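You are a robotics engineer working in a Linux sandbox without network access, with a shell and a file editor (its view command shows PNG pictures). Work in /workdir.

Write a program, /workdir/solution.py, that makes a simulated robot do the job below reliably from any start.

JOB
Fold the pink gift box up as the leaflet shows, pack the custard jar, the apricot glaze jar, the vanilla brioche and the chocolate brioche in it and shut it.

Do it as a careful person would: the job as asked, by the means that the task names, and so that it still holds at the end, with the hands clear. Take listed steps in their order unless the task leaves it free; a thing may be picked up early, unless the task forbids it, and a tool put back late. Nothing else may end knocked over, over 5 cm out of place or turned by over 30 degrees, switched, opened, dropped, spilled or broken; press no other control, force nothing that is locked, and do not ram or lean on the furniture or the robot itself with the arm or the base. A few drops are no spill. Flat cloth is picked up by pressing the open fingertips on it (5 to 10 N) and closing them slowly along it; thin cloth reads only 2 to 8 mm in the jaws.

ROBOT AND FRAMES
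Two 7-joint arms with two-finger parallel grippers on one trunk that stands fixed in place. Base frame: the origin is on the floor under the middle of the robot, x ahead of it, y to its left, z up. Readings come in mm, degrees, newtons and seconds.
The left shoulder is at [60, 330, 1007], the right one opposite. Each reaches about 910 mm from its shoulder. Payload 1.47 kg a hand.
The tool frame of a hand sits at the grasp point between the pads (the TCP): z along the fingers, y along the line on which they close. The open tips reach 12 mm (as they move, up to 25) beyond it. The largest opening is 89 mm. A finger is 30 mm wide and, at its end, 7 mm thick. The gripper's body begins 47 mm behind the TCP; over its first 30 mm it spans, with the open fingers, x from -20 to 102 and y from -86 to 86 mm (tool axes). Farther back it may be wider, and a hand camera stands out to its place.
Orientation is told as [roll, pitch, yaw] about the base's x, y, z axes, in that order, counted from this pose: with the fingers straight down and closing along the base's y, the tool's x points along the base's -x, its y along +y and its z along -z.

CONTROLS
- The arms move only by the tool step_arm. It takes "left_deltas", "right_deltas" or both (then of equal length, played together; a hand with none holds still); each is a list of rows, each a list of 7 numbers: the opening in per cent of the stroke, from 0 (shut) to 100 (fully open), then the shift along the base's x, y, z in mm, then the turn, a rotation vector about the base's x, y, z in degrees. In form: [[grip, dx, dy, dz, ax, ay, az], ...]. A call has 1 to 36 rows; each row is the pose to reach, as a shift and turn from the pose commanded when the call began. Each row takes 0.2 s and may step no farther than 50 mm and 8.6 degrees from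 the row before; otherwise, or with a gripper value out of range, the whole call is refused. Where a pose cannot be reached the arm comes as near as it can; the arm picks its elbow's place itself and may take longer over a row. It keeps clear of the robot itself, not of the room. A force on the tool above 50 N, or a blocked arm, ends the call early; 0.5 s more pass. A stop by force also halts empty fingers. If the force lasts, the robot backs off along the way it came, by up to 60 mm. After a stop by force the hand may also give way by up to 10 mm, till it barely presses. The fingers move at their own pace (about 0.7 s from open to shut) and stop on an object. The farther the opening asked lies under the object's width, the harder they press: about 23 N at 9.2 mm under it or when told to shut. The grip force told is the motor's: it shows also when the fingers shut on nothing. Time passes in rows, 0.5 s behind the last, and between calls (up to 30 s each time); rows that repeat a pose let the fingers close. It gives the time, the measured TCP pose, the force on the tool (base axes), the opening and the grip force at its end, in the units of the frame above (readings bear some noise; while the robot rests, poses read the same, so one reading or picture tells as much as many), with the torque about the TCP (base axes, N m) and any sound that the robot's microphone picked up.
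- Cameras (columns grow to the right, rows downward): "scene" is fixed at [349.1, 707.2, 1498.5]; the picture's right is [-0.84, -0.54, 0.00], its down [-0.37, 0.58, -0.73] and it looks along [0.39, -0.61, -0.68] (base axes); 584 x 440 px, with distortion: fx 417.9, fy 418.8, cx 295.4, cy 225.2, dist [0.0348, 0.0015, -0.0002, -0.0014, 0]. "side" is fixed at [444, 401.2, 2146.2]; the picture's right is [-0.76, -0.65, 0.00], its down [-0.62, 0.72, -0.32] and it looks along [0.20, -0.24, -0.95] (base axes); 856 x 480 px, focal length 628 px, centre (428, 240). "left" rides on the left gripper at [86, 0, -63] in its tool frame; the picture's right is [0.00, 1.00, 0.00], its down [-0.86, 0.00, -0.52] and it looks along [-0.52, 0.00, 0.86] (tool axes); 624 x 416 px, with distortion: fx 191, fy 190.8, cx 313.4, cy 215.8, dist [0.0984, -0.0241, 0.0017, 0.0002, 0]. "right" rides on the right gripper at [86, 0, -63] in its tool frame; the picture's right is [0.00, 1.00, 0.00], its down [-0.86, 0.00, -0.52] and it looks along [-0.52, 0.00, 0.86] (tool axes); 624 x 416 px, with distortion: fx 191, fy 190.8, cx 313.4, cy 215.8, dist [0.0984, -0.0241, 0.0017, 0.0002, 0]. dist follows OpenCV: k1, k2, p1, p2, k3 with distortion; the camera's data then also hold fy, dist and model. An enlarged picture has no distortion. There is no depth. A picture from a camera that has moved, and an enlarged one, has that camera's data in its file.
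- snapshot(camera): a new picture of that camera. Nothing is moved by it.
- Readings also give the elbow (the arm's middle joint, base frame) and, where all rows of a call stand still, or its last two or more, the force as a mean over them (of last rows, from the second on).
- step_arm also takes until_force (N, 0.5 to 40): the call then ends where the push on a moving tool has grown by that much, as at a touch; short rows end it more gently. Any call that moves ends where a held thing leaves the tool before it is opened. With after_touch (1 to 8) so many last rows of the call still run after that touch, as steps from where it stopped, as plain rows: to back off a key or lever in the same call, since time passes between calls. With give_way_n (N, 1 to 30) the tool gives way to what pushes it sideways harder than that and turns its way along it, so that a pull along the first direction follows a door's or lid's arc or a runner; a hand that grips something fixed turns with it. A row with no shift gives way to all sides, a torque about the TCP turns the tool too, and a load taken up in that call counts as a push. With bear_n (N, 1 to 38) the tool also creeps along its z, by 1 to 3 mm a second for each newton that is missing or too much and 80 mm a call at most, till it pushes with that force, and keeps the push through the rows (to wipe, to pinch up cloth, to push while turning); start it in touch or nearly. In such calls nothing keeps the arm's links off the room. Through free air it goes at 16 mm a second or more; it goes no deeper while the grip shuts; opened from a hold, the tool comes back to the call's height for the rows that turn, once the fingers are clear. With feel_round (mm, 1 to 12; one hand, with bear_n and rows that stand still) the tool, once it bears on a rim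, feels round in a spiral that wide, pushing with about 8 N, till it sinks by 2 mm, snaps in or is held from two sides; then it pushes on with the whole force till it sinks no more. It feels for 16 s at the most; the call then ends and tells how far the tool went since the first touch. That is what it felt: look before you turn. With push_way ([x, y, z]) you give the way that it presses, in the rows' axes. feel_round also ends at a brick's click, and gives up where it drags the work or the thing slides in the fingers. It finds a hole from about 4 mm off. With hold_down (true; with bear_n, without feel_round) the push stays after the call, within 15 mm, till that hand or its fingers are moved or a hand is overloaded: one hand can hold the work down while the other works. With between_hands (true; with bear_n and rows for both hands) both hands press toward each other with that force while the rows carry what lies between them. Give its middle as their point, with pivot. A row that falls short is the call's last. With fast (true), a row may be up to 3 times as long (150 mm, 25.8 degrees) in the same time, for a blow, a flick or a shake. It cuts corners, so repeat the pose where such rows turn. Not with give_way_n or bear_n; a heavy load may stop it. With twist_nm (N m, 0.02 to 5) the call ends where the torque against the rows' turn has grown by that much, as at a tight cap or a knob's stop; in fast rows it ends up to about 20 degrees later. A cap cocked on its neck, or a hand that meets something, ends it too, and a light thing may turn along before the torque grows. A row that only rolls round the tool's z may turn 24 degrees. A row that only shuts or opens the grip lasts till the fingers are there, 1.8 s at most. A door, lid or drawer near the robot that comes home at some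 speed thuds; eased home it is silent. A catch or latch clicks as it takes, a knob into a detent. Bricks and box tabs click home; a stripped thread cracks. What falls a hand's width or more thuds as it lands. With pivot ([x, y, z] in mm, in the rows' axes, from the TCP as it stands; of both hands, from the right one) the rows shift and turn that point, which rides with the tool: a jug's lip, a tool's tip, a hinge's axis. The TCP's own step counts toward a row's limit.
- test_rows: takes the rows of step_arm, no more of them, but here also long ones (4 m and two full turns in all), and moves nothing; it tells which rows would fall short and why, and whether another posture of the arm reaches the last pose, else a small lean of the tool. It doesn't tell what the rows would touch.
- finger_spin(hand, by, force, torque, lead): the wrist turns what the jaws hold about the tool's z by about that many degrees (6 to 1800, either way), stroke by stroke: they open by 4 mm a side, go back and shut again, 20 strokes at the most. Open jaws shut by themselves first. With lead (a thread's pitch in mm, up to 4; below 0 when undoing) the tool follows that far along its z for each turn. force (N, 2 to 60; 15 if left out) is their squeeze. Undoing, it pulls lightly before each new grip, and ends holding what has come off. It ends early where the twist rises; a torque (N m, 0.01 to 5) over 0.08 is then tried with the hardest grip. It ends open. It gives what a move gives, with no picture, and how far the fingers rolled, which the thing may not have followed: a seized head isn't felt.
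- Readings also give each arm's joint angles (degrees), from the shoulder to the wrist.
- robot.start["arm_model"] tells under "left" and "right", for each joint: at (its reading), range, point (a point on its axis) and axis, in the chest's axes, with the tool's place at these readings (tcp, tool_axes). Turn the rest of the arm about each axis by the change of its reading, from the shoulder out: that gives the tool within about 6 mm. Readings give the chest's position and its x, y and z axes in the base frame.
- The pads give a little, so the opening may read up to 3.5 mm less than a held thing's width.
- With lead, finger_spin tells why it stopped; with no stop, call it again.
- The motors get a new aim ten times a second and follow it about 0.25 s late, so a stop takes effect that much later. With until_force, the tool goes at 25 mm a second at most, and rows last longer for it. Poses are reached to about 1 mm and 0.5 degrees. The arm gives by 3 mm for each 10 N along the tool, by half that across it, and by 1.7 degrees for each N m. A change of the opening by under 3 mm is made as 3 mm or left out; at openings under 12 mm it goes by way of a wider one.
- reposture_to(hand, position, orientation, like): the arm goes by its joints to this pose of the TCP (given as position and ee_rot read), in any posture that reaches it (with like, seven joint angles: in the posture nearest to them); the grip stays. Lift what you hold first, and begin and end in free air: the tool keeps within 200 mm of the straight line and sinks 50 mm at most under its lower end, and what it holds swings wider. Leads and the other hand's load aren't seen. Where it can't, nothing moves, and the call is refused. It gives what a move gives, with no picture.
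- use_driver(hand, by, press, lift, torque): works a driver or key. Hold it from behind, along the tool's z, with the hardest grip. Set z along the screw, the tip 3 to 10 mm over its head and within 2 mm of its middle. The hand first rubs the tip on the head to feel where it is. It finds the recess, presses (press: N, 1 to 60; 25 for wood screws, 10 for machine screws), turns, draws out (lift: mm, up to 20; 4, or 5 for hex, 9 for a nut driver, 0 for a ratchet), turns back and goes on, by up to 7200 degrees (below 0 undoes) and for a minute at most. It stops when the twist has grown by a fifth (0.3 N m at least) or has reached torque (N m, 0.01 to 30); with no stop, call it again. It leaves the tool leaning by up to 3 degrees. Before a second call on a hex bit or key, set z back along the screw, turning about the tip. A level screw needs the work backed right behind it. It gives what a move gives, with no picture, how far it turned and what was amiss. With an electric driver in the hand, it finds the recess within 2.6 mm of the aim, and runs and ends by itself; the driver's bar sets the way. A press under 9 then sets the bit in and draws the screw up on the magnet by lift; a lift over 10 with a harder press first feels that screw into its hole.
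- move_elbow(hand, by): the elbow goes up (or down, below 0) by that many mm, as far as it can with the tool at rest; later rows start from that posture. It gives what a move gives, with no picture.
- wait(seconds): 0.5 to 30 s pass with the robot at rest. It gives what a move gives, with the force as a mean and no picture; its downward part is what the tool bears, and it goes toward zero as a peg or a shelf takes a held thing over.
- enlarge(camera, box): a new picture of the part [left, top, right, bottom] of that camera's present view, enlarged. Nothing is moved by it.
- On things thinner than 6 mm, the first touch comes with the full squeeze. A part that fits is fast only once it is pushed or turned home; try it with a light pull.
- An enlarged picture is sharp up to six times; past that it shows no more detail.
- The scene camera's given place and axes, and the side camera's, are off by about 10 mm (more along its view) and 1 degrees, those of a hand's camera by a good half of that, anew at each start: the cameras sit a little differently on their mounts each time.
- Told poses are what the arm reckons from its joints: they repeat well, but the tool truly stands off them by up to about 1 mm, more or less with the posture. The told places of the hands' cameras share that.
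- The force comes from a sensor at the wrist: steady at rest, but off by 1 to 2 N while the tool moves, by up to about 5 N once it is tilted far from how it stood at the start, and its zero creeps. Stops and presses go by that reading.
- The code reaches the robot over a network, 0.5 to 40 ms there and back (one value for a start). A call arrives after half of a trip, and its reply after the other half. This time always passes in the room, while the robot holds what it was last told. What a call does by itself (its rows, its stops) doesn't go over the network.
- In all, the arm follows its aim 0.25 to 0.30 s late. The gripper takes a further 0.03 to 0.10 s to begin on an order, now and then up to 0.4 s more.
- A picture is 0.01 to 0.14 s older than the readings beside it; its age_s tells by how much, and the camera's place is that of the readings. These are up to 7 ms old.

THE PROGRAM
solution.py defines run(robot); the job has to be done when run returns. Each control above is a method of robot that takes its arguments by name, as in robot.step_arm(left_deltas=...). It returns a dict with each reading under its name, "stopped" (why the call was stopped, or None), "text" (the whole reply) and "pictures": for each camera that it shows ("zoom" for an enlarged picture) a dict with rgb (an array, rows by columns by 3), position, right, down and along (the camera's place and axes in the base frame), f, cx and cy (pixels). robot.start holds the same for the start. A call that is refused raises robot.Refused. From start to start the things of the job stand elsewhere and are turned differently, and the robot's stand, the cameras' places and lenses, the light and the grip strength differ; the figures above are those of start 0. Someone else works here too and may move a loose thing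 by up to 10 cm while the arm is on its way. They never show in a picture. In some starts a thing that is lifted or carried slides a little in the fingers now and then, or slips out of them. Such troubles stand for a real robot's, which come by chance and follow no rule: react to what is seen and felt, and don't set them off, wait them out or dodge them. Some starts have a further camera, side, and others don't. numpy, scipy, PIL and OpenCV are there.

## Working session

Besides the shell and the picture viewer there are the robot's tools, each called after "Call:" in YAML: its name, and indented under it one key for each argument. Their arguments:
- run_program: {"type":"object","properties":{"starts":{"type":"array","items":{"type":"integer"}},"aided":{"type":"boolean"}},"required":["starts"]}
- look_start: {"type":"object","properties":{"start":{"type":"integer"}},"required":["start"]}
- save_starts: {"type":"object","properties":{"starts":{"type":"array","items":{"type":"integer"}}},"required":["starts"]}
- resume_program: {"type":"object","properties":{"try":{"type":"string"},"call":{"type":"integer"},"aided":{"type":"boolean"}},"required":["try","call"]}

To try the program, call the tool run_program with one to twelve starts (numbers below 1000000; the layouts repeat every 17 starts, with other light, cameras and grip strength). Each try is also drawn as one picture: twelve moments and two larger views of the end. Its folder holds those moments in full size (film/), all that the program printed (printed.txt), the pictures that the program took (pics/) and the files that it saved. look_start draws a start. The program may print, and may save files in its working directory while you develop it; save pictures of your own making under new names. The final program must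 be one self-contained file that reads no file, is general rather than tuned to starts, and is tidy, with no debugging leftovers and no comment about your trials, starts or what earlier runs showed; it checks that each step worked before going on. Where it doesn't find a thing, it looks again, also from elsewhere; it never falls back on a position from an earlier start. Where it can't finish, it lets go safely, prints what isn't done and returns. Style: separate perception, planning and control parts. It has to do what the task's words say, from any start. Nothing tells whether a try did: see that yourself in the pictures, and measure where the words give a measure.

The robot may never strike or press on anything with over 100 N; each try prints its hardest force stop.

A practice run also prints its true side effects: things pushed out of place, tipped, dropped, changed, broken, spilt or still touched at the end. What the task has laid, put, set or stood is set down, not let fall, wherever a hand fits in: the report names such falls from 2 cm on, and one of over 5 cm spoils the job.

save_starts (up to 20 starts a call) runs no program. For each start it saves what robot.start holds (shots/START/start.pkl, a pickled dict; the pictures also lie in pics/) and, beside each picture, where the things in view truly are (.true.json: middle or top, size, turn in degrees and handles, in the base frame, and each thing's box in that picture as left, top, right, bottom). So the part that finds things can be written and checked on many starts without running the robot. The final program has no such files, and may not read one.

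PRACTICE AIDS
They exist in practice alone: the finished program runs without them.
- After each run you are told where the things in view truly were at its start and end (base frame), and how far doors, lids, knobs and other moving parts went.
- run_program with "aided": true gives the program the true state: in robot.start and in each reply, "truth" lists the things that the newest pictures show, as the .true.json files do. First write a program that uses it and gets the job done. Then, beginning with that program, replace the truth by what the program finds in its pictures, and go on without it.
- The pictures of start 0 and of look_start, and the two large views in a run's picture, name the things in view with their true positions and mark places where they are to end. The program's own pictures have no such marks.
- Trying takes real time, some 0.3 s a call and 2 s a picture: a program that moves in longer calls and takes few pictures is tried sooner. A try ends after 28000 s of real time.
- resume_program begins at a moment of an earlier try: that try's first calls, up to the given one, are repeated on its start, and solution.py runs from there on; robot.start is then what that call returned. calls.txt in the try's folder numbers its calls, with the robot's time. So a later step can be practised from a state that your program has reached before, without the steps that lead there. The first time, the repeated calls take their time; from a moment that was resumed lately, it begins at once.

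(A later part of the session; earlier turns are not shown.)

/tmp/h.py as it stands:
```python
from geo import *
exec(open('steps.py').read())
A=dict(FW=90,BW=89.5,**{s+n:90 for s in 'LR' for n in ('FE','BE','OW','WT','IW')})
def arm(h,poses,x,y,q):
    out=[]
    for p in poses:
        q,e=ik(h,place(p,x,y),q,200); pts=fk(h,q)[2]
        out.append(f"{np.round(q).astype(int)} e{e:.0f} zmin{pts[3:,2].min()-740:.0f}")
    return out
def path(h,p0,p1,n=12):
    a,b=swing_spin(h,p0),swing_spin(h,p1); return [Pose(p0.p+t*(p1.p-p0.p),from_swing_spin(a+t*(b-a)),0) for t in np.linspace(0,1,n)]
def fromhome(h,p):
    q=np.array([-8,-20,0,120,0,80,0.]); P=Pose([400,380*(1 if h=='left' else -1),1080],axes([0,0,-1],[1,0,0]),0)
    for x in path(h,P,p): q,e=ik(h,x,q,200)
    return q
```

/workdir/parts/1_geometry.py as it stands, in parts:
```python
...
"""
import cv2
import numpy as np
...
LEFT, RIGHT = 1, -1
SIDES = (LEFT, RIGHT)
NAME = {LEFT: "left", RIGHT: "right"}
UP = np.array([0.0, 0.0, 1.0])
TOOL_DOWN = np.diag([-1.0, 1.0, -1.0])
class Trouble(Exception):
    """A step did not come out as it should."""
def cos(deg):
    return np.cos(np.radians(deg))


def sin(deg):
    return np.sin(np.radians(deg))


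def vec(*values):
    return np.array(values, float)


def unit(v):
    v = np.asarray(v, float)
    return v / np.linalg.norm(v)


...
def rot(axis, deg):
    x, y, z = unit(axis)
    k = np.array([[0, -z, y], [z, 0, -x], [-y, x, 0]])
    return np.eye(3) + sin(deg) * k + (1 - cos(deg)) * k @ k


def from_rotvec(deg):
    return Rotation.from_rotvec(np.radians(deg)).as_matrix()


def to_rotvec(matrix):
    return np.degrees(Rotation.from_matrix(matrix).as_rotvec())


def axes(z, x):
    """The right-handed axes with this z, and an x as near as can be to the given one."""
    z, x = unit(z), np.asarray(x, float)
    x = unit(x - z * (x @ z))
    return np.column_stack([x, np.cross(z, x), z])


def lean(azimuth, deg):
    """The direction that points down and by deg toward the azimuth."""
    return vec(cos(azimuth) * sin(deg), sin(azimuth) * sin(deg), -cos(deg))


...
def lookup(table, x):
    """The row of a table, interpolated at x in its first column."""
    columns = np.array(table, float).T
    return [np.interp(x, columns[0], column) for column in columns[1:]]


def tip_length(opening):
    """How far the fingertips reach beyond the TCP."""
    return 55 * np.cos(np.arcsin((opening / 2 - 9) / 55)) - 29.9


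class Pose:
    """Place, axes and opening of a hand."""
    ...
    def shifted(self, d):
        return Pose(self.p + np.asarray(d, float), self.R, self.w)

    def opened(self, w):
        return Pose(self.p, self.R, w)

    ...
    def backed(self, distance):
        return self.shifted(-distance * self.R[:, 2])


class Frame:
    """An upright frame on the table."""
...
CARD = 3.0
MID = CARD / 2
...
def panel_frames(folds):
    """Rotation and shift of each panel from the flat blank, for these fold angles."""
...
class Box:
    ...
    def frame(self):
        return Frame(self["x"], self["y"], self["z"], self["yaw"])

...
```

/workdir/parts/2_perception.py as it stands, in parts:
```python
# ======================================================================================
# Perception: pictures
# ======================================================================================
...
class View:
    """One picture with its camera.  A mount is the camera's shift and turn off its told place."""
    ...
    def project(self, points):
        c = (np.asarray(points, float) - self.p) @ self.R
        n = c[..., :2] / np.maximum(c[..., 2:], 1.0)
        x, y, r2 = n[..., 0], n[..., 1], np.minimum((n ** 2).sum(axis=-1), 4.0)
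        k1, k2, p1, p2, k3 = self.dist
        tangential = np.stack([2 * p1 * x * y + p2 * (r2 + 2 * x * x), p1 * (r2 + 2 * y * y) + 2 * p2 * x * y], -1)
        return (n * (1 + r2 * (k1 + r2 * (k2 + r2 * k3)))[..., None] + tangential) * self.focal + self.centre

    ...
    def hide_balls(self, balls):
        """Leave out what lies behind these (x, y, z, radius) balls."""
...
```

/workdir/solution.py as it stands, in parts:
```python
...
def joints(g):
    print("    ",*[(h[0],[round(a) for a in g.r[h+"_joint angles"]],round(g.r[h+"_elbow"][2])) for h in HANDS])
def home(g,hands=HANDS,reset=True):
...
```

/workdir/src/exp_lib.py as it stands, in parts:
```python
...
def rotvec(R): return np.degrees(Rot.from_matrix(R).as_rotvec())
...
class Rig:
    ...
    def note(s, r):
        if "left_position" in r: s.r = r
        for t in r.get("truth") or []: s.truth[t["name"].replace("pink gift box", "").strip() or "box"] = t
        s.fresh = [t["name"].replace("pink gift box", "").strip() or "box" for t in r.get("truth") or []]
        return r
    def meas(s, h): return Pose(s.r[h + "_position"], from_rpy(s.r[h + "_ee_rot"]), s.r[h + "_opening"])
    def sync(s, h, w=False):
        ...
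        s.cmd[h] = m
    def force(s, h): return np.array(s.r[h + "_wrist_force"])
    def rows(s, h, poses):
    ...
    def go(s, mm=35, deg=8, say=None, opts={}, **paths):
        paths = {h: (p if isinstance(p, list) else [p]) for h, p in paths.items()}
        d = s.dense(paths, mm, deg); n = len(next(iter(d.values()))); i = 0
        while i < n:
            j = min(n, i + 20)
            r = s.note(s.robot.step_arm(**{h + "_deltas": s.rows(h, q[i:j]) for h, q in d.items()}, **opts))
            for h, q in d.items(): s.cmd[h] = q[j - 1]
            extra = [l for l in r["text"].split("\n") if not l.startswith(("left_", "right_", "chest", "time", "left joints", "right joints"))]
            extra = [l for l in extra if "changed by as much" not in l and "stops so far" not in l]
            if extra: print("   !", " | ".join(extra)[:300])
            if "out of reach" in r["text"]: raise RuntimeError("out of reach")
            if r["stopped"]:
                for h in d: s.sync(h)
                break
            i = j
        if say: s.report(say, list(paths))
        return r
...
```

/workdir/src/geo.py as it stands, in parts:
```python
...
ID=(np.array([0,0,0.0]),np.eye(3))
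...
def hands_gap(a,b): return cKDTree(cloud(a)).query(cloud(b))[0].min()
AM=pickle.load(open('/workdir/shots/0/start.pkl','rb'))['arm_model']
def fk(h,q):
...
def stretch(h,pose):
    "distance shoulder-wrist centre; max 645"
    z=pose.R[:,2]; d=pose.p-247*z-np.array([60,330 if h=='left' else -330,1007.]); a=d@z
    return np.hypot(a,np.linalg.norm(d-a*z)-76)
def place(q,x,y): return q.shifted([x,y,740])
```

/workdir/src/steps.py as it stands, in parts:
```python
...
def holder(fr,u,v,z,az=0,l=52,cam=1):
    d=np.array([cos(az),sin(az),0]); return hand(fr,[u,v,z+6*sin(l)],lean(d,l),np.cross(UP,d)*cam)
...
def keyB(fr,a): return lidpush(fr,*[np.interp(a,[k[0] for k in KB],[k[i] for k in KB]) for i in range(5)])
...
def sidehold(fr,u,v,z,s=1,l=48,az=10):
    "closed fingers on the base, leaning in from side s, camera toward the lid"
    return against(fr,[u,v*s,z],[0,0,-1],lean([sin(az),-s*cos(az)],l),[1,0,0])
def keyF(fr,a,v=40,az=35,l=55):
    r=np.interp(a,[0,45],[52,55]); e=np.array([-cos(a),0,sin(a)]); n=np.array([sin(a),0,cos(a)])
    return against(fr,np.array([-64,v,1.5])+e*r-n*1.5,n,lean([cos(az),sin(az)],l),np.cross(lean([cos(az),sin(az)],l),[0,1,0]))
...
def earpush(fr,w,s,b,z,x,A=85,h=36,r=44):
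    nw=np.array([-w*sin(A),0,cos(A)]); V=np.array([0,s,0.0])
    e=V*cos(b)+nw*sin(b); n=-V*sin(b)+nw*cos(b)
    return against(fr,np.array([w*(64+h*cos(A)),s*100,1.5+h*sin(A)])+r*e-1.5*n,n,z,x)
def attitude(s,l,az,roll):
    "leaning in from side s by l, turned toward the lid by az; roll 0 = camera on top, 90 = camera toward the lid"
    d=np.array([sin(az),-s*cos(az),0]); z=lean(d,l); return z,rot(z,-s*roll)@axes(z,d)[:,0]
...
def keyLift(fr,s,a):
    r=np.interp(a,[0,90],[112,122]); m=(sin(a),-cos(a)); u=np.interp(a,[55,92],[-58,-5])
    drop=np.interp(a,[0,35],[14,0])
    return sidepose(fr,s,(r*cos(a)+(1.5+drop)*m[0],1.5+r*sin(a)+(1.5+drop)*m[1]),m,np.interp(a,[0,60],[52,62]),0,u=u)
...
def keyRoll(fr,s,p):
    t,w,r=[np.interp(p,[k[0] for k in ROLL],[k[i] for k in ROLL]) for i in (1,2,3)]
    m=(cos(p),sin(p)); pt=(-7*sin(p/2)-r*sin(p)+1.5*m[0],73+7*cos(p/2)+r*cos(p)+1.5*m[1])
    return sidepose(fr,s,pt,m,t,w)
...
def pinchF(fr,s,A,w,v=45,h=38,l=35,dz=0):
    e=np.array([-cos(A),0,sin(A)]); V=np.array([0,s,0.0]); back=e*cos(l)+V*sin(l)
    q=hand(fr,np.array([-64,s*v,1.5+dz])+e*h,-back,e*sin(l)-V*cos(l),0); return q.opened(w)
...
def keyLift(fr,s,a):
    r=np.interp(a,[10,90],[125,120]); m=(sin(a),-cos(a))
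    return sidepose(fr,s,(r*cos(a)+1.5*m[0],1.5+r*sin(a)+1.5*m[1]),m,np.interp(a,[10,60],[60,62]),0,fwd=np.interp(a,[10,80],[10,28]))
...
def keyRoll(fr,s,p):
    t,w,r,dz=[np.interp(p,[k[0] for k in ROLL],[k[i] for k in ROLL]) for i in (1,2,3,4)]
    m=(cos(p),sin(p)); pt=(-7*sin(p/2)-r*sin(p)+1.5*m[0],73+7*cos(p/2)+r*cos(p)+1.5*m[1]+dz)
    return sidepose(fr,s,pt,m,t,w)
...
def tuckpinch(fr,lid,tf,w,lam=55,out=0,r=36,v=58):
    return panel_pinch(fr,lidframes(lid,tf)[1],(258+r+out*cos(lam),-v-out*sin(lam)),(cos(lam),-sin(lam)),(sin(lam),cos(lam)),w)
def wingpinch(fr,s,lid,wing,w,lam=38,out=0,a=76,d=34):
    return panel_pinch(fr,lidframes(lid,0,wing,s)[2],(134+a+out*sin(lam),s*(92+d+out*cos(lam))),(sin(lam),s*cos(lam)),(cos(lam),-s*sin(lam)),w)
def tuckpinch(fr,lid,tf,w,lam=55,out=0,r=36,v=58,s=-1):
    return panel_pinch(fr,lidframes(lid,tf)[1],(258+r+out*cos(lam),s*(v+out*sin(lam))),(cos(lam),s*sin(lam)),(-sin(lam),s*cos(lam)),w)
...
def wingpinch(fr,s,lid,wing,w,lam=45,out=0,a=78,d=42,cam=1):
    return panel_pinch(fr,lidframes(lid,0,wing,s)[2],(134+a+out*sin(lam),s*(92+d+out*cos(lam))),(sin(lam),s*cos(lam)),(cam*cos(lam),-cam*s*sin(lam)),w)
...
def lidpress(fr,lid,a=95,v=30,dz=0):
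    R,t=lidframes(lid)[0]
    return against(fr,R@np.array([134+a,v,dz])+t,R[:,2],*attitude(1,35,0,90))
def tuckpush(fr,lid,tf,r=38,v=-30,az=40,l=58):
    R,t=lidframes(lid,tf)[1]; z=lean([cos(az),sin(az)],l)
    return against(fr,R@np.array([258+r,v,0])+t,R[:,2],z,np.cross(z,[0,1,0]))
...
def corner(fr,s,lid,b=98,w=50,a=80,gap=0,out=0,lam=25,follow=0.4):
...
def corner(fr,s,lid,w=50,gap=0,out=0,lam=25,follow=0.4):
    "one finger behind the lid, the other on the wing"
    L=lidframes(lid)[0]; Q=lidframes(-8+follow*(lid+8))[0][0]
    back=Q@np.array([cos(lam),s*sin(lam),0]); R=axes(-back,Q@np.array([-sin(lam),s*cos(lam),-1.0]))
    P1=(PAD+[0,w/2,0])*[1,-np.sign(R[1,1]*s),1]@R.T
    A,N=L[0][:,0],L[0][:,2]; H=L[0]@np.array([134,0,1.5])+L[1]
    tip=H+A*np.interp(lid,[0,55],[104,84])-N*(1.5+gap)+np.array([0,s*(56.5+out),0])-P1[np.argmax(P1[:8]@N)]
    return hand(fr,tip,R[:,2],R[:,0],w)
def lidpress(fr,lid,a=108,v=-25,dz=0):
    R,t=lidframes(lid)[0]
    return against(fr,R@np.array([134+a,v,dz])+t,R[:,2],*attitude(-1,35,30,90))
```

```bash
cd /workdir; cat > parts/4_planning.py <<'E'


# ======================================================================================
# Planning: the shape of a hand, and its poses in the box's frame
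# ======================================================================================

def hand_balls(pose):
    """Balls (x, y, z, radius) that cover a hand and its wrist."""
    half, tip = pose.w / 2, tip_length(pose.w)
    balls = [(0, 0, -68, 24), (-41, 0, -93, 24), (0, 0, -145, 46), (0, 0, -195, 46), (0, 0, -247, 52),
             (90, 0, -71, 28), (58, 0, -96, 14)]
    for k in (1, -1):
        balls += [(0, k * (half + 4), tip - 10, 14), (0, k * (half + 6), tip - 32, 17),
                  (0, k * (half + 19), tip - 56, 19), (0, k * 30, -68, 24), (0, k * 21, -105, 33)]
    balls = np.array(balls, float)
    return np.column_stack([balls[:, :3] @ pose.R.T + pose.p, balls[:, 3]])


def hand(tip, z, x, opening=0.0):
    """The pose that has the middle between the fingertips at tip."""
    R = axes(z, x)
    return Pose(np.asarray(tip, float) - R[:, 2] * tip_length(opening), R, opening)


def nearest_spot(points, direction):
    """Of a fingertip's corners, where it first meets a surface when moved along direction."""
    ahead = points @ direction
    weight = np.exp((ahead - ahead.max()) / 3)
    spot = weight @ points / weight.sum()
    return spot + direction * (ahead.max() - spot @ direction)


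SHUT_TIPS = np.array([(kx * x, ky * y, z) for x, y, z in ((12, 6, 0), (16, 6, -4), (8, 11, -5))
                      for kx in (1, -1) for ky in (1, -1)], float)


def against(point, direction, z, x):
    """The pose in which the shut fingertips touch a surface at point, pushing along direction."""
    return hand(np.asarray(point, float) - nearest_spot(SHUT_TIPS @ axes(z, x).T, unit(direction)), z, x)


def from_side(s, tilt, ahead=0.0):
    """Tool z and x for leaning in from side s and a little toward the lid, the camera toward the lid."""
    z = lean(-s * (90 - ahead), tilt)
    return z, s * np.cross(UP, z)


def look_pose(s, azimuth=65, distance=240, height=270, tilt=58):
    """A hand on its own side, aiming its camera at the box."""
    z = lean(-s * azimuth, tilt)
    return Pose(vec(-distance * cos(azimuth), s * distance * sin(azimuth), height), axes(z, UP), 80)


def drag_pose(z):
    """Open fingertips on the flat left side panel."""
    return hand((0, 140, z), -UP, (0, -1, 0), 85)


def seesaw_pose(edge, angle, above=0.0):
    """Shut fingertips on the front panel where it overhangs the table's edge (at u = edge)."""
    lever = edge + 116
    tip = (edge - lever * cos(angle) - CARD * sin(angle) - 6, -35, CARD * cos(angle) - lever * sin(angle) + above)
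    return hand(tip, -UP, (0, 1, 0))


def hold_from_front(z):
    """Shut fingertips on the bottom, low enough for the lid to swing over them."""
    return hand((-28, -5, z + 4.7), lean(25, 52), (-sin(25), cos(25), 0))


def hold_from_left(u, z):
    return against((u, 88, z), -UP, lean(-80, 48), (1, 0, 0))


# angle of the back wall, elevation and azimuth of the hand, v and radius of its fingertips
BACK_PUSH = [(20, 22, -8, 112, 135), (40, 22, 0, 116, 133), (60, 22, 10, 120, 133), (90, 30, 18, 120, 135),
             (105, 50, 38, 116, 135), (118, 70, 60, 85, 110), (128, 82, 80, 65, 62), (140, 90, 80, 60, 58)]


def back_push(angle):
    """Fingertips under the left wing at first, and on the back wall at last."""
    elevation, azimuth, v, radius = lookup(BACK_PUSH, angle)
    along, normal = vec(cos(angle), 0, sin(angle)), vec(-sin(angle), 0, cos(angle))
    back = vec(cos(elevation) * sin(azimuth), cos(elevation) * cos(azimuth), sin(elevation))
    return against(vec(64, v, MID) + along * radius - normal * MID, normal, -back, (0, -1, 1))


def front_push(angle):
    along, normal, z = vec(-cos(angle), 0, sin(angle)), vec(sin(angle), 0, cos(angle)), lean(35, 55)
    radius = np.interp(angle, [0, 45], [52, 55])
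    return against(vec(-64, 40, MID) + along * radius - normal * MID, normal, z, np.cross(z, (0, 1, 0)))


def front_pinch(s, angle, opening=0.0, height=38):
    """The jaws of hand s round the front wall, which stands at angle."""
    up, side = vec(-cos(angle), 0, sin(angle)), vec(0, s, 0)
    z, x = -up * cos(35) - side * sin(35), up * sin(35) - side * cos(35)
    return hand(vec(-64, 45 * s, MID) + up * height, z, x).opened(opening)


def ear_push(s, end, wall, angle):
    """Fingertips behind the ear on side s of the back (end 1) or front (-1) wall, which stands at wall."""
    inward, side = vec(-end * sin(wall), 0, cos(wall)), vec(0, s, 0)
    along, normal = side * cos(angle) + inward * sin(angle), inward * cos(angle) - side * sin(angle)
    hinge = vec(end * (64 + 36 * cos(wall)), 100 * s, MID + 36 * sin(wall))
    return against(hinge + 44 * along - MID * normal, normal, *from_side(s, 55, 0 if end > 0 else 15))


def ear_press(z, opening):
    """Open jaws, one on the top of each left ear."""
    return hand((-3, 103, z), -UP, (0, 1, 0), opening)


def side_pinch(s, u, z, opening=0.0):
    """The jaws across side s: round both its ears, or round its finished wall."""
    return hand((u, 100 * s, z), lean(0, 32), (1, 0, 0)).opened(opening)


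FINGER_END = np.array([(k * x, y, z) for x, y, z in ((12, 0, -1), (16, 0, -4), (12, -6, 0), (16, -6, -4), (8, -11, -5))
                       for k in (1, -1)], float)


def flap_pose(s, point, normal, tilt, opening, forward):
    """The inner fingertip on the side flap at point (outward of its hinge, height); normal faces the finger."""
    back = vec(-sin(forward), s * cos(forward) * sin(tilt), cos(forward) * cos(tilt))
    across, R = vec(0, s * cos(tilt), -sin(tilt)), axes(-back, (1, 0, 0))
    spot = nearest_spot(FINGER_END @ np.array([R[:, 0], across, R[:, 2]]), -vec(0, s * normal[0], normal[1]))
    tip = vec(-5, s * (103 + point[0]), point[1]) - spot * (0, 1, 1) + across * opening / 2
    return hand(tip, -back, (1, 0, 0), opening)


def flap_lift(s, angle):
    normal = vec(sin(angle), -cos(angle))
    point = np.interp(angle, [10, 90], [127, 120]) * vec(cos(angle), sin(angle)) + MID * normal + (0, MID)
    return flap_pose(s, point, normal, np.interp(angle, [10, 50], [53, 62]), 0, np.interp(angle, [10, 80], [10, 30]))


# angle of the inner wall, tilt and opening of the hand, radius of the inner fingertip and its lift
FLAP_ROLL = [(0, 62, 0, 45, 0), (15, 62, 35, 45, 0), (30, 60, 58, 45, 0), (60, 42, 60, 45, 0), (90, 20, 55, 45, 0),
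             (120, 0, 50, 47, 0), (145, -15, 44, 48, 0), (160, -15, 33.5, 48, 0), (170, -15, 26, 48, 3),
             (180, -15, 18, 48, 6)]


def flap_roll(s, angle):
    """One finger rolls the inner wall over the ears while the other keeps the outer wall upright."""
    tilt, opening, radius, lift = lookup(FLAP_ROLL, angle)
    normal = vec(cos(angle), sin(angle))
    point = vec(-7 * sin(angle / 2) - radius * sin(angle), 73 + 7 * cos(angle / 2) + radius * cos(angle) + lift)
    return flap_pose(s, point + MID * normal, normal, tilt, opening, 28)


def seat_pose(s, z):
    return against((0, 97.5 * s, z), -UP, lean(0, 28), (1, 0, 0))


def grasp_pose(foot, azimuth, tilt, opening):
    """The pads on either side of an item that stands at foot."""
    R = axes(lean(azimuth, tilt), (cos(azimuth), sin(azimuth), 0))
    return Pose(np.asarray(foot, float) + 27 * UP - R[:, 2] * (tip_length(50) - 10), R, opening)


def lid_frame(panel, lid, angle=0.0):
    """Rotation and shift of the lid, or of a flap of it folded by angle, on the finished box."""
    return panel_frames({"back": 89.5, panel: angle, "lid": lid})[panel]


def panel_pinch(frame, spot, back, camera, opening):
    R, t = frame
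    return hand(R @ vec(*spot, MID) + t, -R @ vec(*back, 0), R @ vec(*camera, 0)).opened(opening)


def tuck_pinch(lid, angle, opening=0.0):
    """The right hand's jaws round the tuck flap's right corner."""
    return panel_pinch(lid_frame("tuck", lid, angle), (294, -58), (cos(50), -sin(50)), (-sin(50), -cos(50)), opening)


def wing_pinch(s, lid, angle, opening=0.0):
    return panel_pinch(lid_frame(("wing", s), lid, angle), (212, 134 * s), (sin(58), s * cos(58)),
                       (cos(58), -s * sin(58)), opening)


PAD_END = np.array([(k * x, y, z) for x, y, z in ((12, 0, -1), (16, 0, -4), (12, 6, 0), (16, 6, -4))
                    for k in (1, -1)], float)


def lid_corner(s, lid, opening=50, gap=0.0, out=0.0):
    """One finger gap behind the lid, the other on the wing, which it folds in as out goes to nought."""
    R, t = lid_frame("lid", lid)
    follow = lid_frame("lid", -8 + 0.4 * (lid + 8))[0]
    tool = axes(-follow @ vec(cos(25), s * sin(25), 0), follow @ vec(-sin(25), s * cos(25), -1))
    pad = (PAD_END + (0, opening / 2, 0)) * (1, -np.sign(tool[1, 1] * s), 1) @ tool.T
    spot = R @ vec(134 + np.interp(lid, [0, 55], [104, 84]), s * (56.5 + out), -gap) + t
    return hand(spot - pad[np.argmax(pad @ R[:, 2])], tool[:, 2], tool[:, 0], opening)


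def tuck_push(lid, angle, radius):
    R, t = lid_frame("tuck", lid, angle)
    z = lean(40, 58)
    return against(R @ vec(258 + radius, -30, 0) + t, R[:, 2], z, np.cross(z, (0, 1, 0)))


def lid_press(lid, deeper=0.0):
    R, t = lid_frame("lid", lid)
    return against(R @ vec(242, -25, deeper) + t, R[:, 2], *from_side(RIGHT, 35, 30))
E
cat > parts/5_control.py <<'E'


# ======================================================================================
# Control: moving the arms and reading them
# ======================================================================================

STROKE = 88.9
EASY_POSTURE = [-8, -20, 0, 120, 0, 80, 0]


class Slipped(Trouble):
    """What the hand carried has left it."""


class Rig:
    """The two arms and their cameras."""

    def __init__(self, robot):
        self.robot = robot
        self.readings = robot.start
        chest, turn = np.array(robot.start["chest position"]), np.array(robot.start["chest axes"]).T
        self.shoulder = {s: chest + turn @ robot.start["arm_model"][NAME[s]]["point"][0] for s in SIDES}
        self.sent = {s: self.measured(s) for s in SIDES}
        self.aim = dict(self.sent)
        self.mounts = {camera: np.zeros(6) for camera in MOUNT_DOUBT}
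        self.clicks = 0

    # ---- readings

    def note(self, reply):
        self.readings = reply
        self.clicks += sum(line.count("click") for line in reply["text"].split("\n") if "heard" in line)
        return reply

    def measured(self, s):
        turn = Rotation.from_euler("xyz", self.readings[NAME[s] + "_ee_rot"], degrees=True).as_matrix()
        return Pose(self.readings[NAME[s] + "_position"], turn @ TOOL_DOWN, self.readings[NAME[s] + "_opening"])

    def force(self, s):
        return np.array(self.readings[NAME[s] + "_wrist_force"], float)

    def arm_balls(self, s):
        """Balls that cover an arm between its shoulder and its wrist."""
        pose, elbow = self.measured(s), np.array(self.readings[NAME[s] + "_elbow"], float)
        wrist = pose.backed(247).p
        chain = np.vstack([np.linspace(self.shoulder[s], elbow, 6), np.linspace(elbow, wrist, 8)])
        return np.column_stack([chain, np.full(len(chain), 85.0)])

    def view(self, camera, picture):
        view = View(camera, picture, self.mounts[camera])
        for s in SIDES:
            if NAME[s] != camera:
                view.hide_balls(self.arm_balls(s))
                view.hide_balls(hand_balls(self.measured(s)) + (0, 0, 0, 8))
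        return view

    def snapshot(self, camera):
        return self.view(camera, self.robot.snapshot(camera=camera)["pictures"][camera])

    def close_up(self, view, points):
        """A new, enlarged picture of these points by the camera of view, which has not moved."""
        pixels = view.project(points)
        low, high = np.maximum(pixels.min(axis=0) - 12, 0), np.minimum(pixels.max(axis=0) + 12, view.size)
        if (high - low).min() < 24:
            return view
        reply = self.robot.enlarge(camera=view.camera, box=[int(x) for x in (*low, *high)])
        return self.view(view.camera, reply["pictures"]["zoom"])

    # ---- paths

    def swing_spin(self, s, pose):
        """The tool's lean and its spin, counted so that the camera never passes the arm's own shoulder."""
        z = pose.R[:, 2]
        axis = np.cross(-UP, z)
        swing = axis / max(np.linalg.norm(axis), 1e-9) * np.degrees(np.arctan2(np.linalg.norm(axis), -z[2]))
        rest = from_rotvec(-swing) @ pose.R @ TOOL_DOWN
        spin = np.degrees(np.arctan2(rest[1, 0], rest[0, 0]))
        reach = pose.backed(150).p - self.shoulder[s]
        azimuth = np.degrees(np.arctan2(reach[1], reach[0]))
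        return vec(swing[0], swing[1], azimuth + s * ((s * (spin - azimuth)) % 360))

    def rows(self, starts, paths, mm, deg):
        """The hands' paths in step with each other, cut into rows of at most mm and deg."""
        rows, last = [], dict(starts)
        for i in range(max(len(path) for path in paths.values())):
            goal = {s: path[min(i, len(path) - 1)] for s, path in paths.items()}
            turn = {s: (self.swing_spin(s, last[s]), self.swing_spin(s, goal[s])) for s in paths}
            count = max(max(np.linalg.norm(goal[s].p - last[s].p) / mm,
                            1.1 * np.linalg.norm(turn[s][1] - turn[s][0]) / deg) for s in paths)
            count = max(1, int(np.ceil(count - 1e-6)))
            for t in np.arange(1, count + 1) / count:
                row = {}
                for s in paths:
                    a, b, spin = turn[s][0] + t * (turn[s][1] - turn[s][0])
                    R = from_rotvec((a, b, 0)) @ rot(UP, spin) @ TOOL_DOWN
                    tip = (1 - t) * last[s].backed(-20).p + t * goal[s].backed(-20).p
                    row[s] = Pose(tip, R, goal[s].w).backed(20)
                rows.append(row)
            last = goal
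        return rows

    def deltas(self, rows):
        return {NAME[s] + "_deltas": [
            [float(x) for x in (np.clip(100 * row[s].w / STROKE, 0, 100), *(row[s].p - self.sent[s].p),
                                *to_rotvec(row[s].R @ self.sent[s].R.T))] for row in rows] for s in rows[0]}

    def one_call(self, rows):
        """How many of the rows fit into one call."""
        for i, row in enumerate(rows[:36]):
            if any(np.linalg.norm(to_rotvec(row[s].R @ self.sent[s].R.T)) > 160 for s in row):
                return max(i, 1)
        return min(len(rows), 36)

    def resume_from_measured(self):
        self.sent = {s: self.measured(s).opened(self.sent[s].w) for s in SIDES}

    # ---- moves

    def go(self, paths, frame=None, mm=40, deg=8, carrying=False):
        """Move the hands along their paths ({side: pose or poses}, in frame if one is given)."""
        paths = {s: path if isinstance(path, list) else [path] for s, path in paths.items()}
        paths = {s: [frame.pose(q) if frame else q for q in path] for s, path in paths.items()}
        rows = self.rows(self.sent, paths, mm, deg)
        while rows:
            count = self.one_call(rows)
            reply = self.note(self.robot.step_arm(**self.deltas(rows[:count])))
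            self.sent.update(rows[count - 1])
            stopped = reply["stopped"] or ""
            if not stopped and "out of reach" not in reply["text"]:
                self.aim.update(rows[count - 1])
                rows = rows[count:]
                continue
            done = re.search(r"row (\d+)", stopped or reply["text"])
            done = min(int(done.group(1)) if done else count, count)
            for s, pose in rows[done - 1].items():
                self.sent[s] = pose
            self.resume_from_measured()
            if carrying or "left the tool" not in stopped:
                self.aim = dict(self.sent)
                raise Slipped("a thing slipped") if "left the tool" in stopped else Trouble(stopped or "out of reach")
            rest = rows[min(done, len(rows) - 1):]
            rows = self.rows(self.sent, {s: [row.get(s, self.aim[s]) for row in rest] for s in SIDES}, mm + 1, deg + 0.5)

    def shift(self, s, by, mm=40):
        self.go({s: self.aim[s].shifted(by)}, mm=mm)

    def grip(self, openings):
        self.go({s: [self.aim[s].opened(w)] * 4 for s, w in openings.items()})

    def feel(self, s, by, force):
        """Move straight on until the push has grown by force.  Gives how far it went, or None if it met nothing."""
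        start, way = self.sent[s], unit(by)
        rows = self.rows(self.sent, {s: [start.shifted(by)]}, max(2.0, np.linalg.norm(by) / 35), 8)
        stopped = self.note(self.robot.step_arm(**self.deltas(rows), until_force=force))["stopped"]
        gone = (self.measured(s).p - start.p) @ way
        self.aim[s] = self.sent[s] = start.shifted(way * gone if stopped else by)
        if stopped and "as much as was asked" not in stopped:
            self.resume_from_measured()
            self.aim = dict(self.sent)
            raise Slipped("a thing slipped") if "left the tool" in stopped else Trouble(stopped)
        return gone if stopped else None

    def wait(self, seconds):
        self.note(self.robot.wait(seconds=seconds))

    def ease_posture(self, s):
        """Bring the arm into its plain, elbow-up posture, the tool staying where it is."""
        pose = self.aim[s]
        angles = Rotation.from_matrix(pose.R @ TOOL_DOWN).as_euler("xyz", degrees=True)
        try:
            self.note(self.robot.reposture_to(hand=NAME[s], position=pose.p.tolist(),
                                              orientation=angles.tolist(), like=EASY_POSTURE))
        except self.robot.Refused:
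            pass

    def reaches(self, s, path):
        """Whether the arm can follow this path from where it is."""
        rows = self.rows(self.sent, {s: path}, 400, 60)
        return "fall short" not in self.robot.test_rows(**self.deltas(rows[:36]))["text"]
E
sed -i 's/^import cv2$/import re\n\nimport cv2/' parts/1_geometry.py
cat > /tmp/t2.py <<'E'
import sys; sys.path.insert(0,'/workdir/src')
import os; os.chdir('/workdir/src')
N={}; exec(open('/workdir/parts/1_geometry.py').read()+open('/workdir/parts/4_planning.py').read(),N)
exec(open('/tmp/h.py').read())
def d(n,a,b): print(n,np.round(a.p-b.p,1),round(np.linalg.norm(rotvec(a.R@b.R.T)),1),a.w-b.w)
fr=ID
d('B',N['back_push'](100),keyB(fr,100)); d('F',N['front_push'](30),keyF(fr,30)); d('hold',N['hold_from_front'](-8),holder(fr,-28,-5,-8,az=25)); d('sh',N['hold_from_left'](0,-5),sidehold(fr,0,88,-5))
for s in (1,-1):
  d('pin',N['front_pinch'](s,80),pinchF(fr,s,80,0)); d('ear',N['ear_push'](s,1,80,50),earpush(fr,1,s,50,*attitude(s,55,0,90),A=80)); d('ear',N['ear_push'](s,-1,90,50),earpush(fr,-1,s,50,*attitude(s,55,15,90),A=90))
  d('lift',N['flap_lift'](s,30),keyLift(fr,s,30)); d('roll',N['flap_roll'](s,150),keyRoll(fr,s,150)); d('wing',N['wing_pinch'](s,3,40),wingpinch(fr,s,3,40,0,58)); d('cor',N['lid_corner'](s,40,60,3,5),corner(fr,s,40,60,3,5))
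d('tp',N['tuck_pinch'](-10,50),tuckpinch(fr,-10,50,0,50)); d('tpu',N['tuck_push'](52,100,33),tuckpush(fr,52,100,r=33)); d('lp',N['lid_press'](70),lidpress(fr,70))
P=N
K={'drag':('left',[P['drag_pose'](0)]),'seesaw':('right',[P['seesaw_pose'](-80,0),P['seesaw_pose'](-80,26)]),'holdF':('right',[P['hold_from_front'](0)]),'back':('left',[P['back_push'](a) for a in range(20,141,10)]),
'front':('right',[P['front_push'](a) for a in range(-10,143,10)]),'pinR':('right',[P['front_pinch'](-1,90)]),'earR':('right',[P['ear_push'](-1,e,85,a) for e in (1,-1) for a in (0,70,140)]),'sideR':('right',[P['side_pinch'](-1,7,28)]),
'liftR':('right',[P['flap_lift'](-1,a) for a in (10,50,90)]),'rollR':('right',[P['flap_roll'](-1,a) for a in range(0,181,15)]),'rollL':('left',[P['flap_roll'](1,a) for a in range(0,181,15)]),'seatR':('right',[P['seat_pose'](-1,70)]),
'packR':('right',[P['grasp_pose']([33,40,3],0,40,50),P['grasp_pose']([-22,40,3],0,25,50)]),'tuck':('right',[P['tuck_pinch'](-10,a).backed(b) for a in range(0,143,20) for b in (0,90)]),'wingR':('right',[P['wing_pinch'](-1,l,a).backed(b) for l in (-9,30) for a in (0,78) for b in (0,90)]),'corR':('right',[P['lid_corner'](-1,l) for l in (10,52)]),'corL':('left',[P['lid_corner'](1,l) for l in (10,69)]),'tpush':('right',[P['tuck_push'](52,119,33)]),'press':('right',[P['lid_press'](70)])}
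S=[(383,200),(383,300),(450,200),(450,300),(480,310),(540,110),(540,190),(600,50),(450,50)]
print(' '*8,*[f"{x},{y:<4}" for x,y in S])
for n,(h,ps) in K.items(): print(f"{n:8}",*[f"{max(stretch(h,place(p,x,y)) for p in ps):8.0f}" for x,y in S])
E
python3 /tmp/t2.py; cat /workdir/runs/036_start0/printed.txt | cut -c1-220 | head -20
```

```text
B [-0.  0.  0.] 0.0 0.0
F [1.7 0.  2.9] 0.0 0.0
hold [ 0.  0. -0.] 0.0 0.0
sh [0. 0. 0.] 0.0 0.0
pin [0. 0. 0.] 0.0 0.0
ear [-0.  0.  0.] 0.0 0.0
ear [0. 0. 0.] 0.0 0.0
lift [ 0. -0. -0.] 0.0 0.0
roll [0. 0. 0.] 0.0 0.0
wing [-0.  0.  0.] 0.0 0.0
cor [ 0.  0. -0.] 0.0 0.0
pin [0. 0. 0.] 0.0 0.0
ear [ 0. -0.  0.] 0.0 0.0
ear [0. 0. 0.] 0.0 0.0
lift [ 0.  0. -0.] 0.0 0.0
roll [0. 0. 0.] 0.0 0.0
wing [-0. -0.  0.] 0.0 0.0
cor [ 0.  0. -0.] 0.0 0.0
tp [-0.  0.  0.] 0.0 0.0
tpu [-0.  0.  0.] 0.0 0.0
lp [-0.  0.  0.] 0.0 0.0
         383,200  383,300  450,200  450,300  480,310  540,110  540,190  600,50   450,50  
drag          247      265      314      329      361      411      404      482      338
seesaw        459      553      488      578      600      466      528      468      362
holdF         398      491      423      512      532      401      460      405      304
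back          498      553      558      607      638      611      636      658      511
front         418      511      445      533      554      424      484      425      324
pinR          353      437      396      473      499      408      454      435      300
earR          379      436      439      484      515      501      519      554      406
sideR         395      487      427      514      537      414      472      425      308
liftR         267      346      306      381      406      367      378      427      283
rollR         462      556      489      579      601      464      527      465      361
rollL         199      282      248      319      346      325      319      407      286
seatR         407      498      440      526      549      429      486      440      323
packR         529      623      554      645      666      525      590      521      425
tuck          462      519      519      571      601      579      595      630      488
wingR         454      507      512      553      582      573      590      623      482
corR          441      511      491      556      584      521      558      555      418
corL          331      362      392      419      448      471      475      534      392
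tpush         323      416      352      440      462      338      395      345      236
press         371      460      409      491      516      409      461      426      301
held #10 lF(-1.6,0.0,4.7) e(0.1,-0.3,2.6) w2.8 g19.5 rF(-0.2,0.0,0.1) | 546,192,741 y-90 t0 BW=89 FW=90 LBE=90 LFE=90 LIW=85 LLW=4 LOW=90 LWT=94 lid=-9 RFE=84
tilted #13 lF(-0.4,-0.2,-0.7) rF(-0.1,-0.1,-0.2) | 546,193,760 y-90 t10 BW=89 FW=90 LBE=90 LFE=90 LIW=85 LOW=90 LWT=94
     ('l', [11, 14, -14, 134, 54, 50, -136], 1279) ('r', [12, 31, 5, 122, 96, 43, -64], 1232)
lifted #17 lF(-0.4,0.8,4.6) rF(-0.7,-0.5,-0.1) | 547,192,742 y-90 t0 FW=90 LFE=90 LIW=85 LOW=90 LWT=94 RFE=89 RIW=5 ROW=86 RWT=6
roll90 #19 lF(-0.5,0.8,4.6) rF(0.5,0.2,2.2) w55.6 g1.1 | 547,192,741 y-90 t0 FW=90 LFE=90 LIW=85 LOW=90 LWT=94 RBE=90 RFE=90 RIW=12 ROW=90 RWT=73
   ! right hand out of reach, approached as far as the arm can: row 10 (row 10: the arm is stretched; short by 4.0 mm and 5.0 degrees)
Traceback (most recent call last):
  File "solution.py", line 342, in run
    side_wall(g,-1,fr); seat(g,-1,fr)
    ~~~~~~~~~^^^^^^^^^
  File "solution.py", line 331, in side_wall
    g.go(**{h:[keyRoll(fr,s,x) for x in np.arange(a,b+1,5)]},mm=8); L(f"roll{b}")
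    ~~~~^^^^^^^^^^^^^^^^^^^^^^^^^^^^^^^^^^^^^^^^^^^^^^^^^^^^^^^^^^
  File "solution.py", line 74, in go
    if "out of reach" in r["text"]: raise RuntimeError("out of reach")
                                    ^^^^^^^^^^^^^^^^^^^^^^^^^^^^^^^^^^
```

```bash
cd /workdir; cat > /tmp/probe.py <<'E'

def run(robot):
    rig=Rig(robot)
    rig.go({s:Pose([400,380*s,1080],axes(-UP,(1,0,0)),0) for s in SIDES})
    K={'seesaw':(-1,[seesaw_pose(-80,0,100),seesaw_pose(-80,0),seesaw_pose(-80,26)]),'holdF':(-1,[seesaw_pose(-80,0,90),hold_from_front(90),hold_from_front(0)]),'back':(1,[back_push(20).shifted([0,65,100])]+[back_push(a) for a in range(20,141,10)]),
    'front':(-1,[front_push(-14).shifted([-45,0,150]),front_push(-14).shifted([-45,0,0])]+[front_push(a) for a in range(-14,143,12)]),'holdL':(1,[hold_from_left(0,150),hold_from_left(0,0),hold_from_left(35,0)]),
    'pinR':(-1,[front_pinch(-1,80).backed(110),front_pinch(-1,80),front_pinch(-1,90)]),'pinL':(1,[front_pinch(1,80).backed(110),front_pinch(1,80),front_pinch(1,90)]),
    'earR':(-1,[ear_push(-1,e,85,a) for e in (1,-1) for a in (-40,0,70,140)]),'earL':(1,[ear_push(1,e,85,a) for e in (1,-1) for a in (-40,0,70,140)]),'sideR':(-1,[side_pinch(-1,-40,130),side_pinch(-1,7,28)]),'sideL':(1,[side_pinch(1,-40,130),side_pinch(1,7,28)]),'press':(1,[ear_press(150,88),ear_press(60,60)]),
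    'rollR':(-1,[flap_lift(-1,a) for a in (10,50,90)]+[flap_roll(-1,a) for a in range(0,181,15)]+[seat_pose(-1,70)]),'rollL':(1,[flap_lift(1,a) for a in (10,50,90)]+[flap_roll(1,a) for a in range(0,181,15)]+[seat_pose(1,70)]),
    'pack':(-1,[grasp_pose([-25,-230,90],0,40,50),grasp_pose([33,40,90],0,40,50),grasp_pose([33,40,3],0,40,50),grasp_pose([-22,40,3],0,25,50)]),
    'tuck':(-1,[tuck_pinch(-10,0).backed(90)]+[tuck_pinch(-10,a) for a in range(0,143,20)]+[tuck_pinch(-10,80).backed(90)]),
    'wingR':(-1,[wing_pinch(-1,-9,0).backed(90),wing_pinch(-1,-9,0),wing_pinch(-1,30,0),wing_pinch(-1,3,78),wing_pinch(-1,11,40).backed(70),lid_corner(-1,10,out=80),lid_corner(-1,10),lid_corner(-1,52),lid_corner(-1,52,80,25,110),tuck_push(52,60,33),tuck_push(52,119,33),lid_press(55),lid_press(90)]),
    'wingL':(1,[wing_pinch(1,-9,0).backed(90),wing_pinch(1,-9,0),wing_pinch(1,30,0),wing_pinch(1,3,78),wing_pinch(1,11,40).backed(70),lid_corner(1,10,out=80),lid_corner(1,10),lid_corner(1,52),lid_corner(1,69)])}
    for x,y in [(383,130),(383,200),(383,300),(450,300),(480,310),(540,190),(540,110),(450,200),(450,100),(500,30)]:
        fr=Frame(x,y,740,0)
        try:
            rig.go({s:look_pose(s) for s in SIDES},fr)
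        except Trouble as e: print("look",e)
        for s in SIDES: rig.ease_posture(s)
        print(x,y,[np.round(rig.readings[NAME[s]+"_joint angles"]).astype(int).tolist() for s in SIDES])
        for n,(s,p) in K.items():
            rows=rig.rows(rig.sent,{s:[fr.pose(q) for q in p]},400,40)
            t=robot.test_rows(**rig.deltas(rows[:36]))["text"]
            if "fall short" in t: print("   ",n,len(rows),re.sub(r"^.*?\(row","",t.split("\n")[0]).replace("(1 is at the shoulder)","").replace("the arm ","")[:110])
E
cat parts/1_*.py parts/2_*.py parts/4_*.py parts/5_*.py /tmp/probe.py > solution.py
```

```text
(no output)
```

Call:
run_program:
  starts: [0]
  aided: true

```text
start 0: the program ran to its end; ended at 51 s after 212 calls; force stops 0; side effects: none; picture: runs/045_start0/film.png
truly, at the start (base frame, mm): pink gift box middle [562.0, 131.0, 741.0], turned -84.0 degrees; custard jar middle [673.0, -223.0, 774.0], turned -175.0 degrees; pink gift box inside top [566.0, 132.0, 743.0], turned -84.0 degrees; apricot glaze jar middle [771.0, -304.0, 774.0], turned -175.0 degrees; vanilla brioche middle [762.0, -215.0, 774.0], turned 5.0 degrees; chocolate brioche middle [681.0, -313.0, 774.0], turned 5.0 degrees; pink gift box front wall middle [463.0, 121.0, 741.0], turned to 0.0 degrees (shut 90.0, open 0.0); pink gift box right front ear middle [477.0, -7.0, 741.0], turned to 0.0 degrees (shut 90.0, open 0.0); pink gift box left front ear middle [451.0, 249.0, 741.0], turned to -0.0 degrees (shut 90.0, open 0.0); pink gift box right outer wall middle [576.0, -7.0, 741.0], turned to 0.0 degrees (shut 90.0, open 0.0); pink gift box left outer wall middle [548.0, 270.0, 741.0], turned to 0.0 degrees (shut 90.0, open 0.0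); pink gift box right wall top middle [580.0, -46.0, 741.0], turned to 0.0 degrees (shut 90.0, open 0.0); pink gift box back wall middle [661.0, 141.0, 741.0], turned to -0.0 degrees (shut 90.0, open 0.0); pink gift box left wall top middle [544.0, 308.0, 741.0], turned to 0.0 degrees (shut 90.0, open 0.0); pink gift box right inner wall middle [584.0, -84.0, 741.0], turned to 0.0 degrees (shut 90.0, open 0.0); pink gift box right back ear middle [673.0, 13.0, 741.0], turned to 0.0 degrees (shut 90.0, open 0.0)
truly, at the end (base frame, mm): pink gift box middle [562.0, 131.0, 741.0], turned -84.0 degrees; custard jar middle [673.0, -223.0, 774.0], turned -175.0 degrees; pink gift box inside top [566.0, 132.0, 743.0], turned -84.0 degrees; apricot glaze jar middle [771.0, -304.0, 774.0], turned -175.0 degrees; vanilla brioche middle [762.0, -215.0, 774.0], turned 5.0 degrees; chocolate brioche middle [681.0, -313.0, 774.0], turned 5.0 degrees; pink gift box left front ear middle [451.0, 249.0, 741.0], turned to -0.0 degrees (shut 90.0, open 0.0); pink gift box front wall middle [463.0, 121.0, 741.0], turned to 0.0 degrees (shut 90.0, open 0.0); pink gift box left outer wall middle [548.0, 270.0, 741.0], turned to 0.0 degrees (shut 90.0, open 0.0); pink gift box left wall top middle [544.0, 308.0, 741.0], turned to 0.0 degrees (shut 90.0, open 0.0); pink gift box left inner wall middle [540.0, 346.0, 741.0], turned to 0.0 degrees (shut 90.0, open 0.0); pink gift box right front ear middle [477.0, -7.0, 741.0], turned to 0.0 degrees (shut 90.0, open 0.0); pink gift box right inner wall middle [584.0, -84.0, 741.0], turned to 0.0 degrees (shut 90.0, open 0.0); pink gift box right wall top middle [580.0, -46.0, 741.0], turned to 0.0 degrees (shut 90.0, open 0.0); pink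 gift box left back ear middle [647.0, 269.0, 741.0], turned to 0.0 degrees (shut 90.0, open 0.0); pink gift box right outer wall middle [576.0, -7.0, 741.0], turned to 0.0 degrees (shut 90.0, open 0.0)
truly, parts that move: pink gift box front wall turns from 90 (shut) to 0 (open) degrees: 0 at the start, 0 to 0 on the way, 0 at the end; pink gift box right front ear turns from 90 (shut) to 0 (open) degrees: 0 at the start, 0 to 0 on the way, 0 at the end; pink gift box left front ear turns from 90 (shut) to 0 (open) degrees: -0 at the start, -0 to -0 on the way, -0 at the end; pink gift box right outer wall turns from 90 (shut) to 0 (open) degrees: 0 at the start, 0 to 0 on the way, 0 at the end; pink gift box left outer wall turns from 90 (shut) to 0 (open) degrees: 0 at the start, 0 to 0 on the way, 0 at the end; pink gift box right wall top turns from 90 (shut) to 0 (open) degrees: 0 at the start, 0 to 0 on the way, 0 at the end; pink gift box back wall turns from 90 (shut) to 0 (open) degrees: -0 at the start, -0 to -0 on the way, -0 at the end; pink gift box left wall top turns from 90 (shut) to 0 (open) degrees: 0 at the start, 0 to 0 on the way, 0 at the end
e)
    sideL 4  3: joint 2, 4 at its end ; short by 29.0 mm and 11.0 degrees; another posture of reaches the last pose)
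383 300 [[27, -82, -72, 132, -15, 88, -80], [73, -21, -13, 163, -3, -20, -3]]
    front 17  2: would meet the other arm; short by 78.0 mm and 13.0 degrees; another posture of reaches the last pose)
    rollL 18  15: would meet the robot's body; short by 9.0 mm and 6.0 degrees; another posture of reaches the last pose)
    tuck 15  11: would meet the robot's body; short by 15.0 mm and 18.0 degrees; another posture of reaches the last pose)
450 300 [[40, -84, -74, 128, -20, 82, -74], [94, -17, -47, 154, -21, -19, 1]]
    front 17  2: would meet the other arm; short by 51.0 mm and 8.0 degrees; another posture of reaches the last pose)
    rollR 18  8: joint 1 at its end ; short by 11.0 mm and 10.0 degrees; another posture of reaches the last pose)
    tuck 15  11: joint 5 at its end ; short by 11.0 mm and 12.0 degrees; another posture of reaches the last pose)
480 310 [[46, -82, -75, 124, -20, 80, -74], [94, -5, -57, 143, -58, -25, 36]]
    front 17  3: would meet the robot's body; short by 86.0 mm and 0.0 degrees; another posture of reaches the last pose)
    pack 6  4: is stretched; short by 18.0 mm and 0.0 degrees; no clear posture reaches the last pose from here; it does 
    tuck 15  6: joint 1 at its end ; short by 38.0 mm and 0.0 degrees; another posture of reaches the last pose)
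    wingR 22  7: joint 1 at its end ; short by 3.0 mm and 4.0 degrees; another posture of reaches the last pose)
540 190 [[54, -82, -74, 137, -24, 61, -63], [89, -31, -47, 148, 70, 3, -98]]
    rollR 18  9: joint 1, 5 at its end ; short by 8.0 mm and 8.0 degrees; another posture of reaches the last pose)
540 110 [[54, -74, -71, 148, -16, 47, -63], [76, -47, -54, 158, 22, 8, -69]]
    rollR 18  12: joint 1 at its end ; short by 3.0 mm and 3.0 degrees; another posture of reaches the last pose)
450 200 [[34, -83, -70, 146, -16, 70, -70], [84, -42, -36, 167, 29, -9, -53]]
    rollR 18  10: joint 1 at its end ; short by 2.0 mm and 3.0 degrees; another posture of reaches the last pose)
450 100 [[33, -83, -63, 161, -13, 57, -63], [53, -59, -29, 173, 32, 15, -66]]
    rollR 18  13: joint 1 at its end ; short by 9.0 mm and 10.0 degrees; another posture of reaches the last pose)
500 30 [[50, -72, -62, 162, -12, 37, -58], [55, -63, -54, 166, 2, 24, -61]]
    rollR 18  15: joint 1, 6 at its end ; short by 9.0 mm and 8.0 degrees; another posture of reaches the last pose)
```

```bash
cd /workdir; python3 - <<'E'
import re
p='parts/4_planning.py'; s=open(p).read()
a=s.index('def look_pose'); b=s.index('def drag_pose')
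s=s[:a]+'''def camera_ahead(azimuth, distance, height=280, tilt=40):
    """A hand that looks at the box along azimuth, leaning that way with its camera on top."""
    way = vec(cos(azimuth), sin(azimuth), 0)
    return Pose(height * UP - distance * way, axes(lean(azimuth, tilt), way), 80)


def camera_behind(azimuth, distance, height=290, tilt=8):
    """A hand that looks at the box along azimuth, past its own open fingers."""
    way = vec(cos(azimuth), sin(azimuth), 0)
    return Pose(height * UP - distance * way, axes(lean(azimuth, tilt), -way), 88)


LOOK = {LEFT: camera_behind(-60, 140), RIGHT: camera_ahead(55, 170)}


'''+s[b:]
open(p,'w').write(s)
s=open('/tmp/probe.py').read().replace("{s:look_pose(s) for s in SIDES}","LOOK")
s=s.replace("""            rows=rig.rows""","""            pass
            rows=rig.rows""")
s=s.replace("""        for n,(s,p) in K.items():
""","""        for n,(s,p) in K.items():
            if s!=globals().get('cur') or 0: pass
""")
open('/tmp/probe.py','w').write(s)
E
cat parts/1_*.py parts/2_*.py parts/4_*.py parts/5_*.py /tmp/probe.py > solution.py
```

```text
(no output)
```

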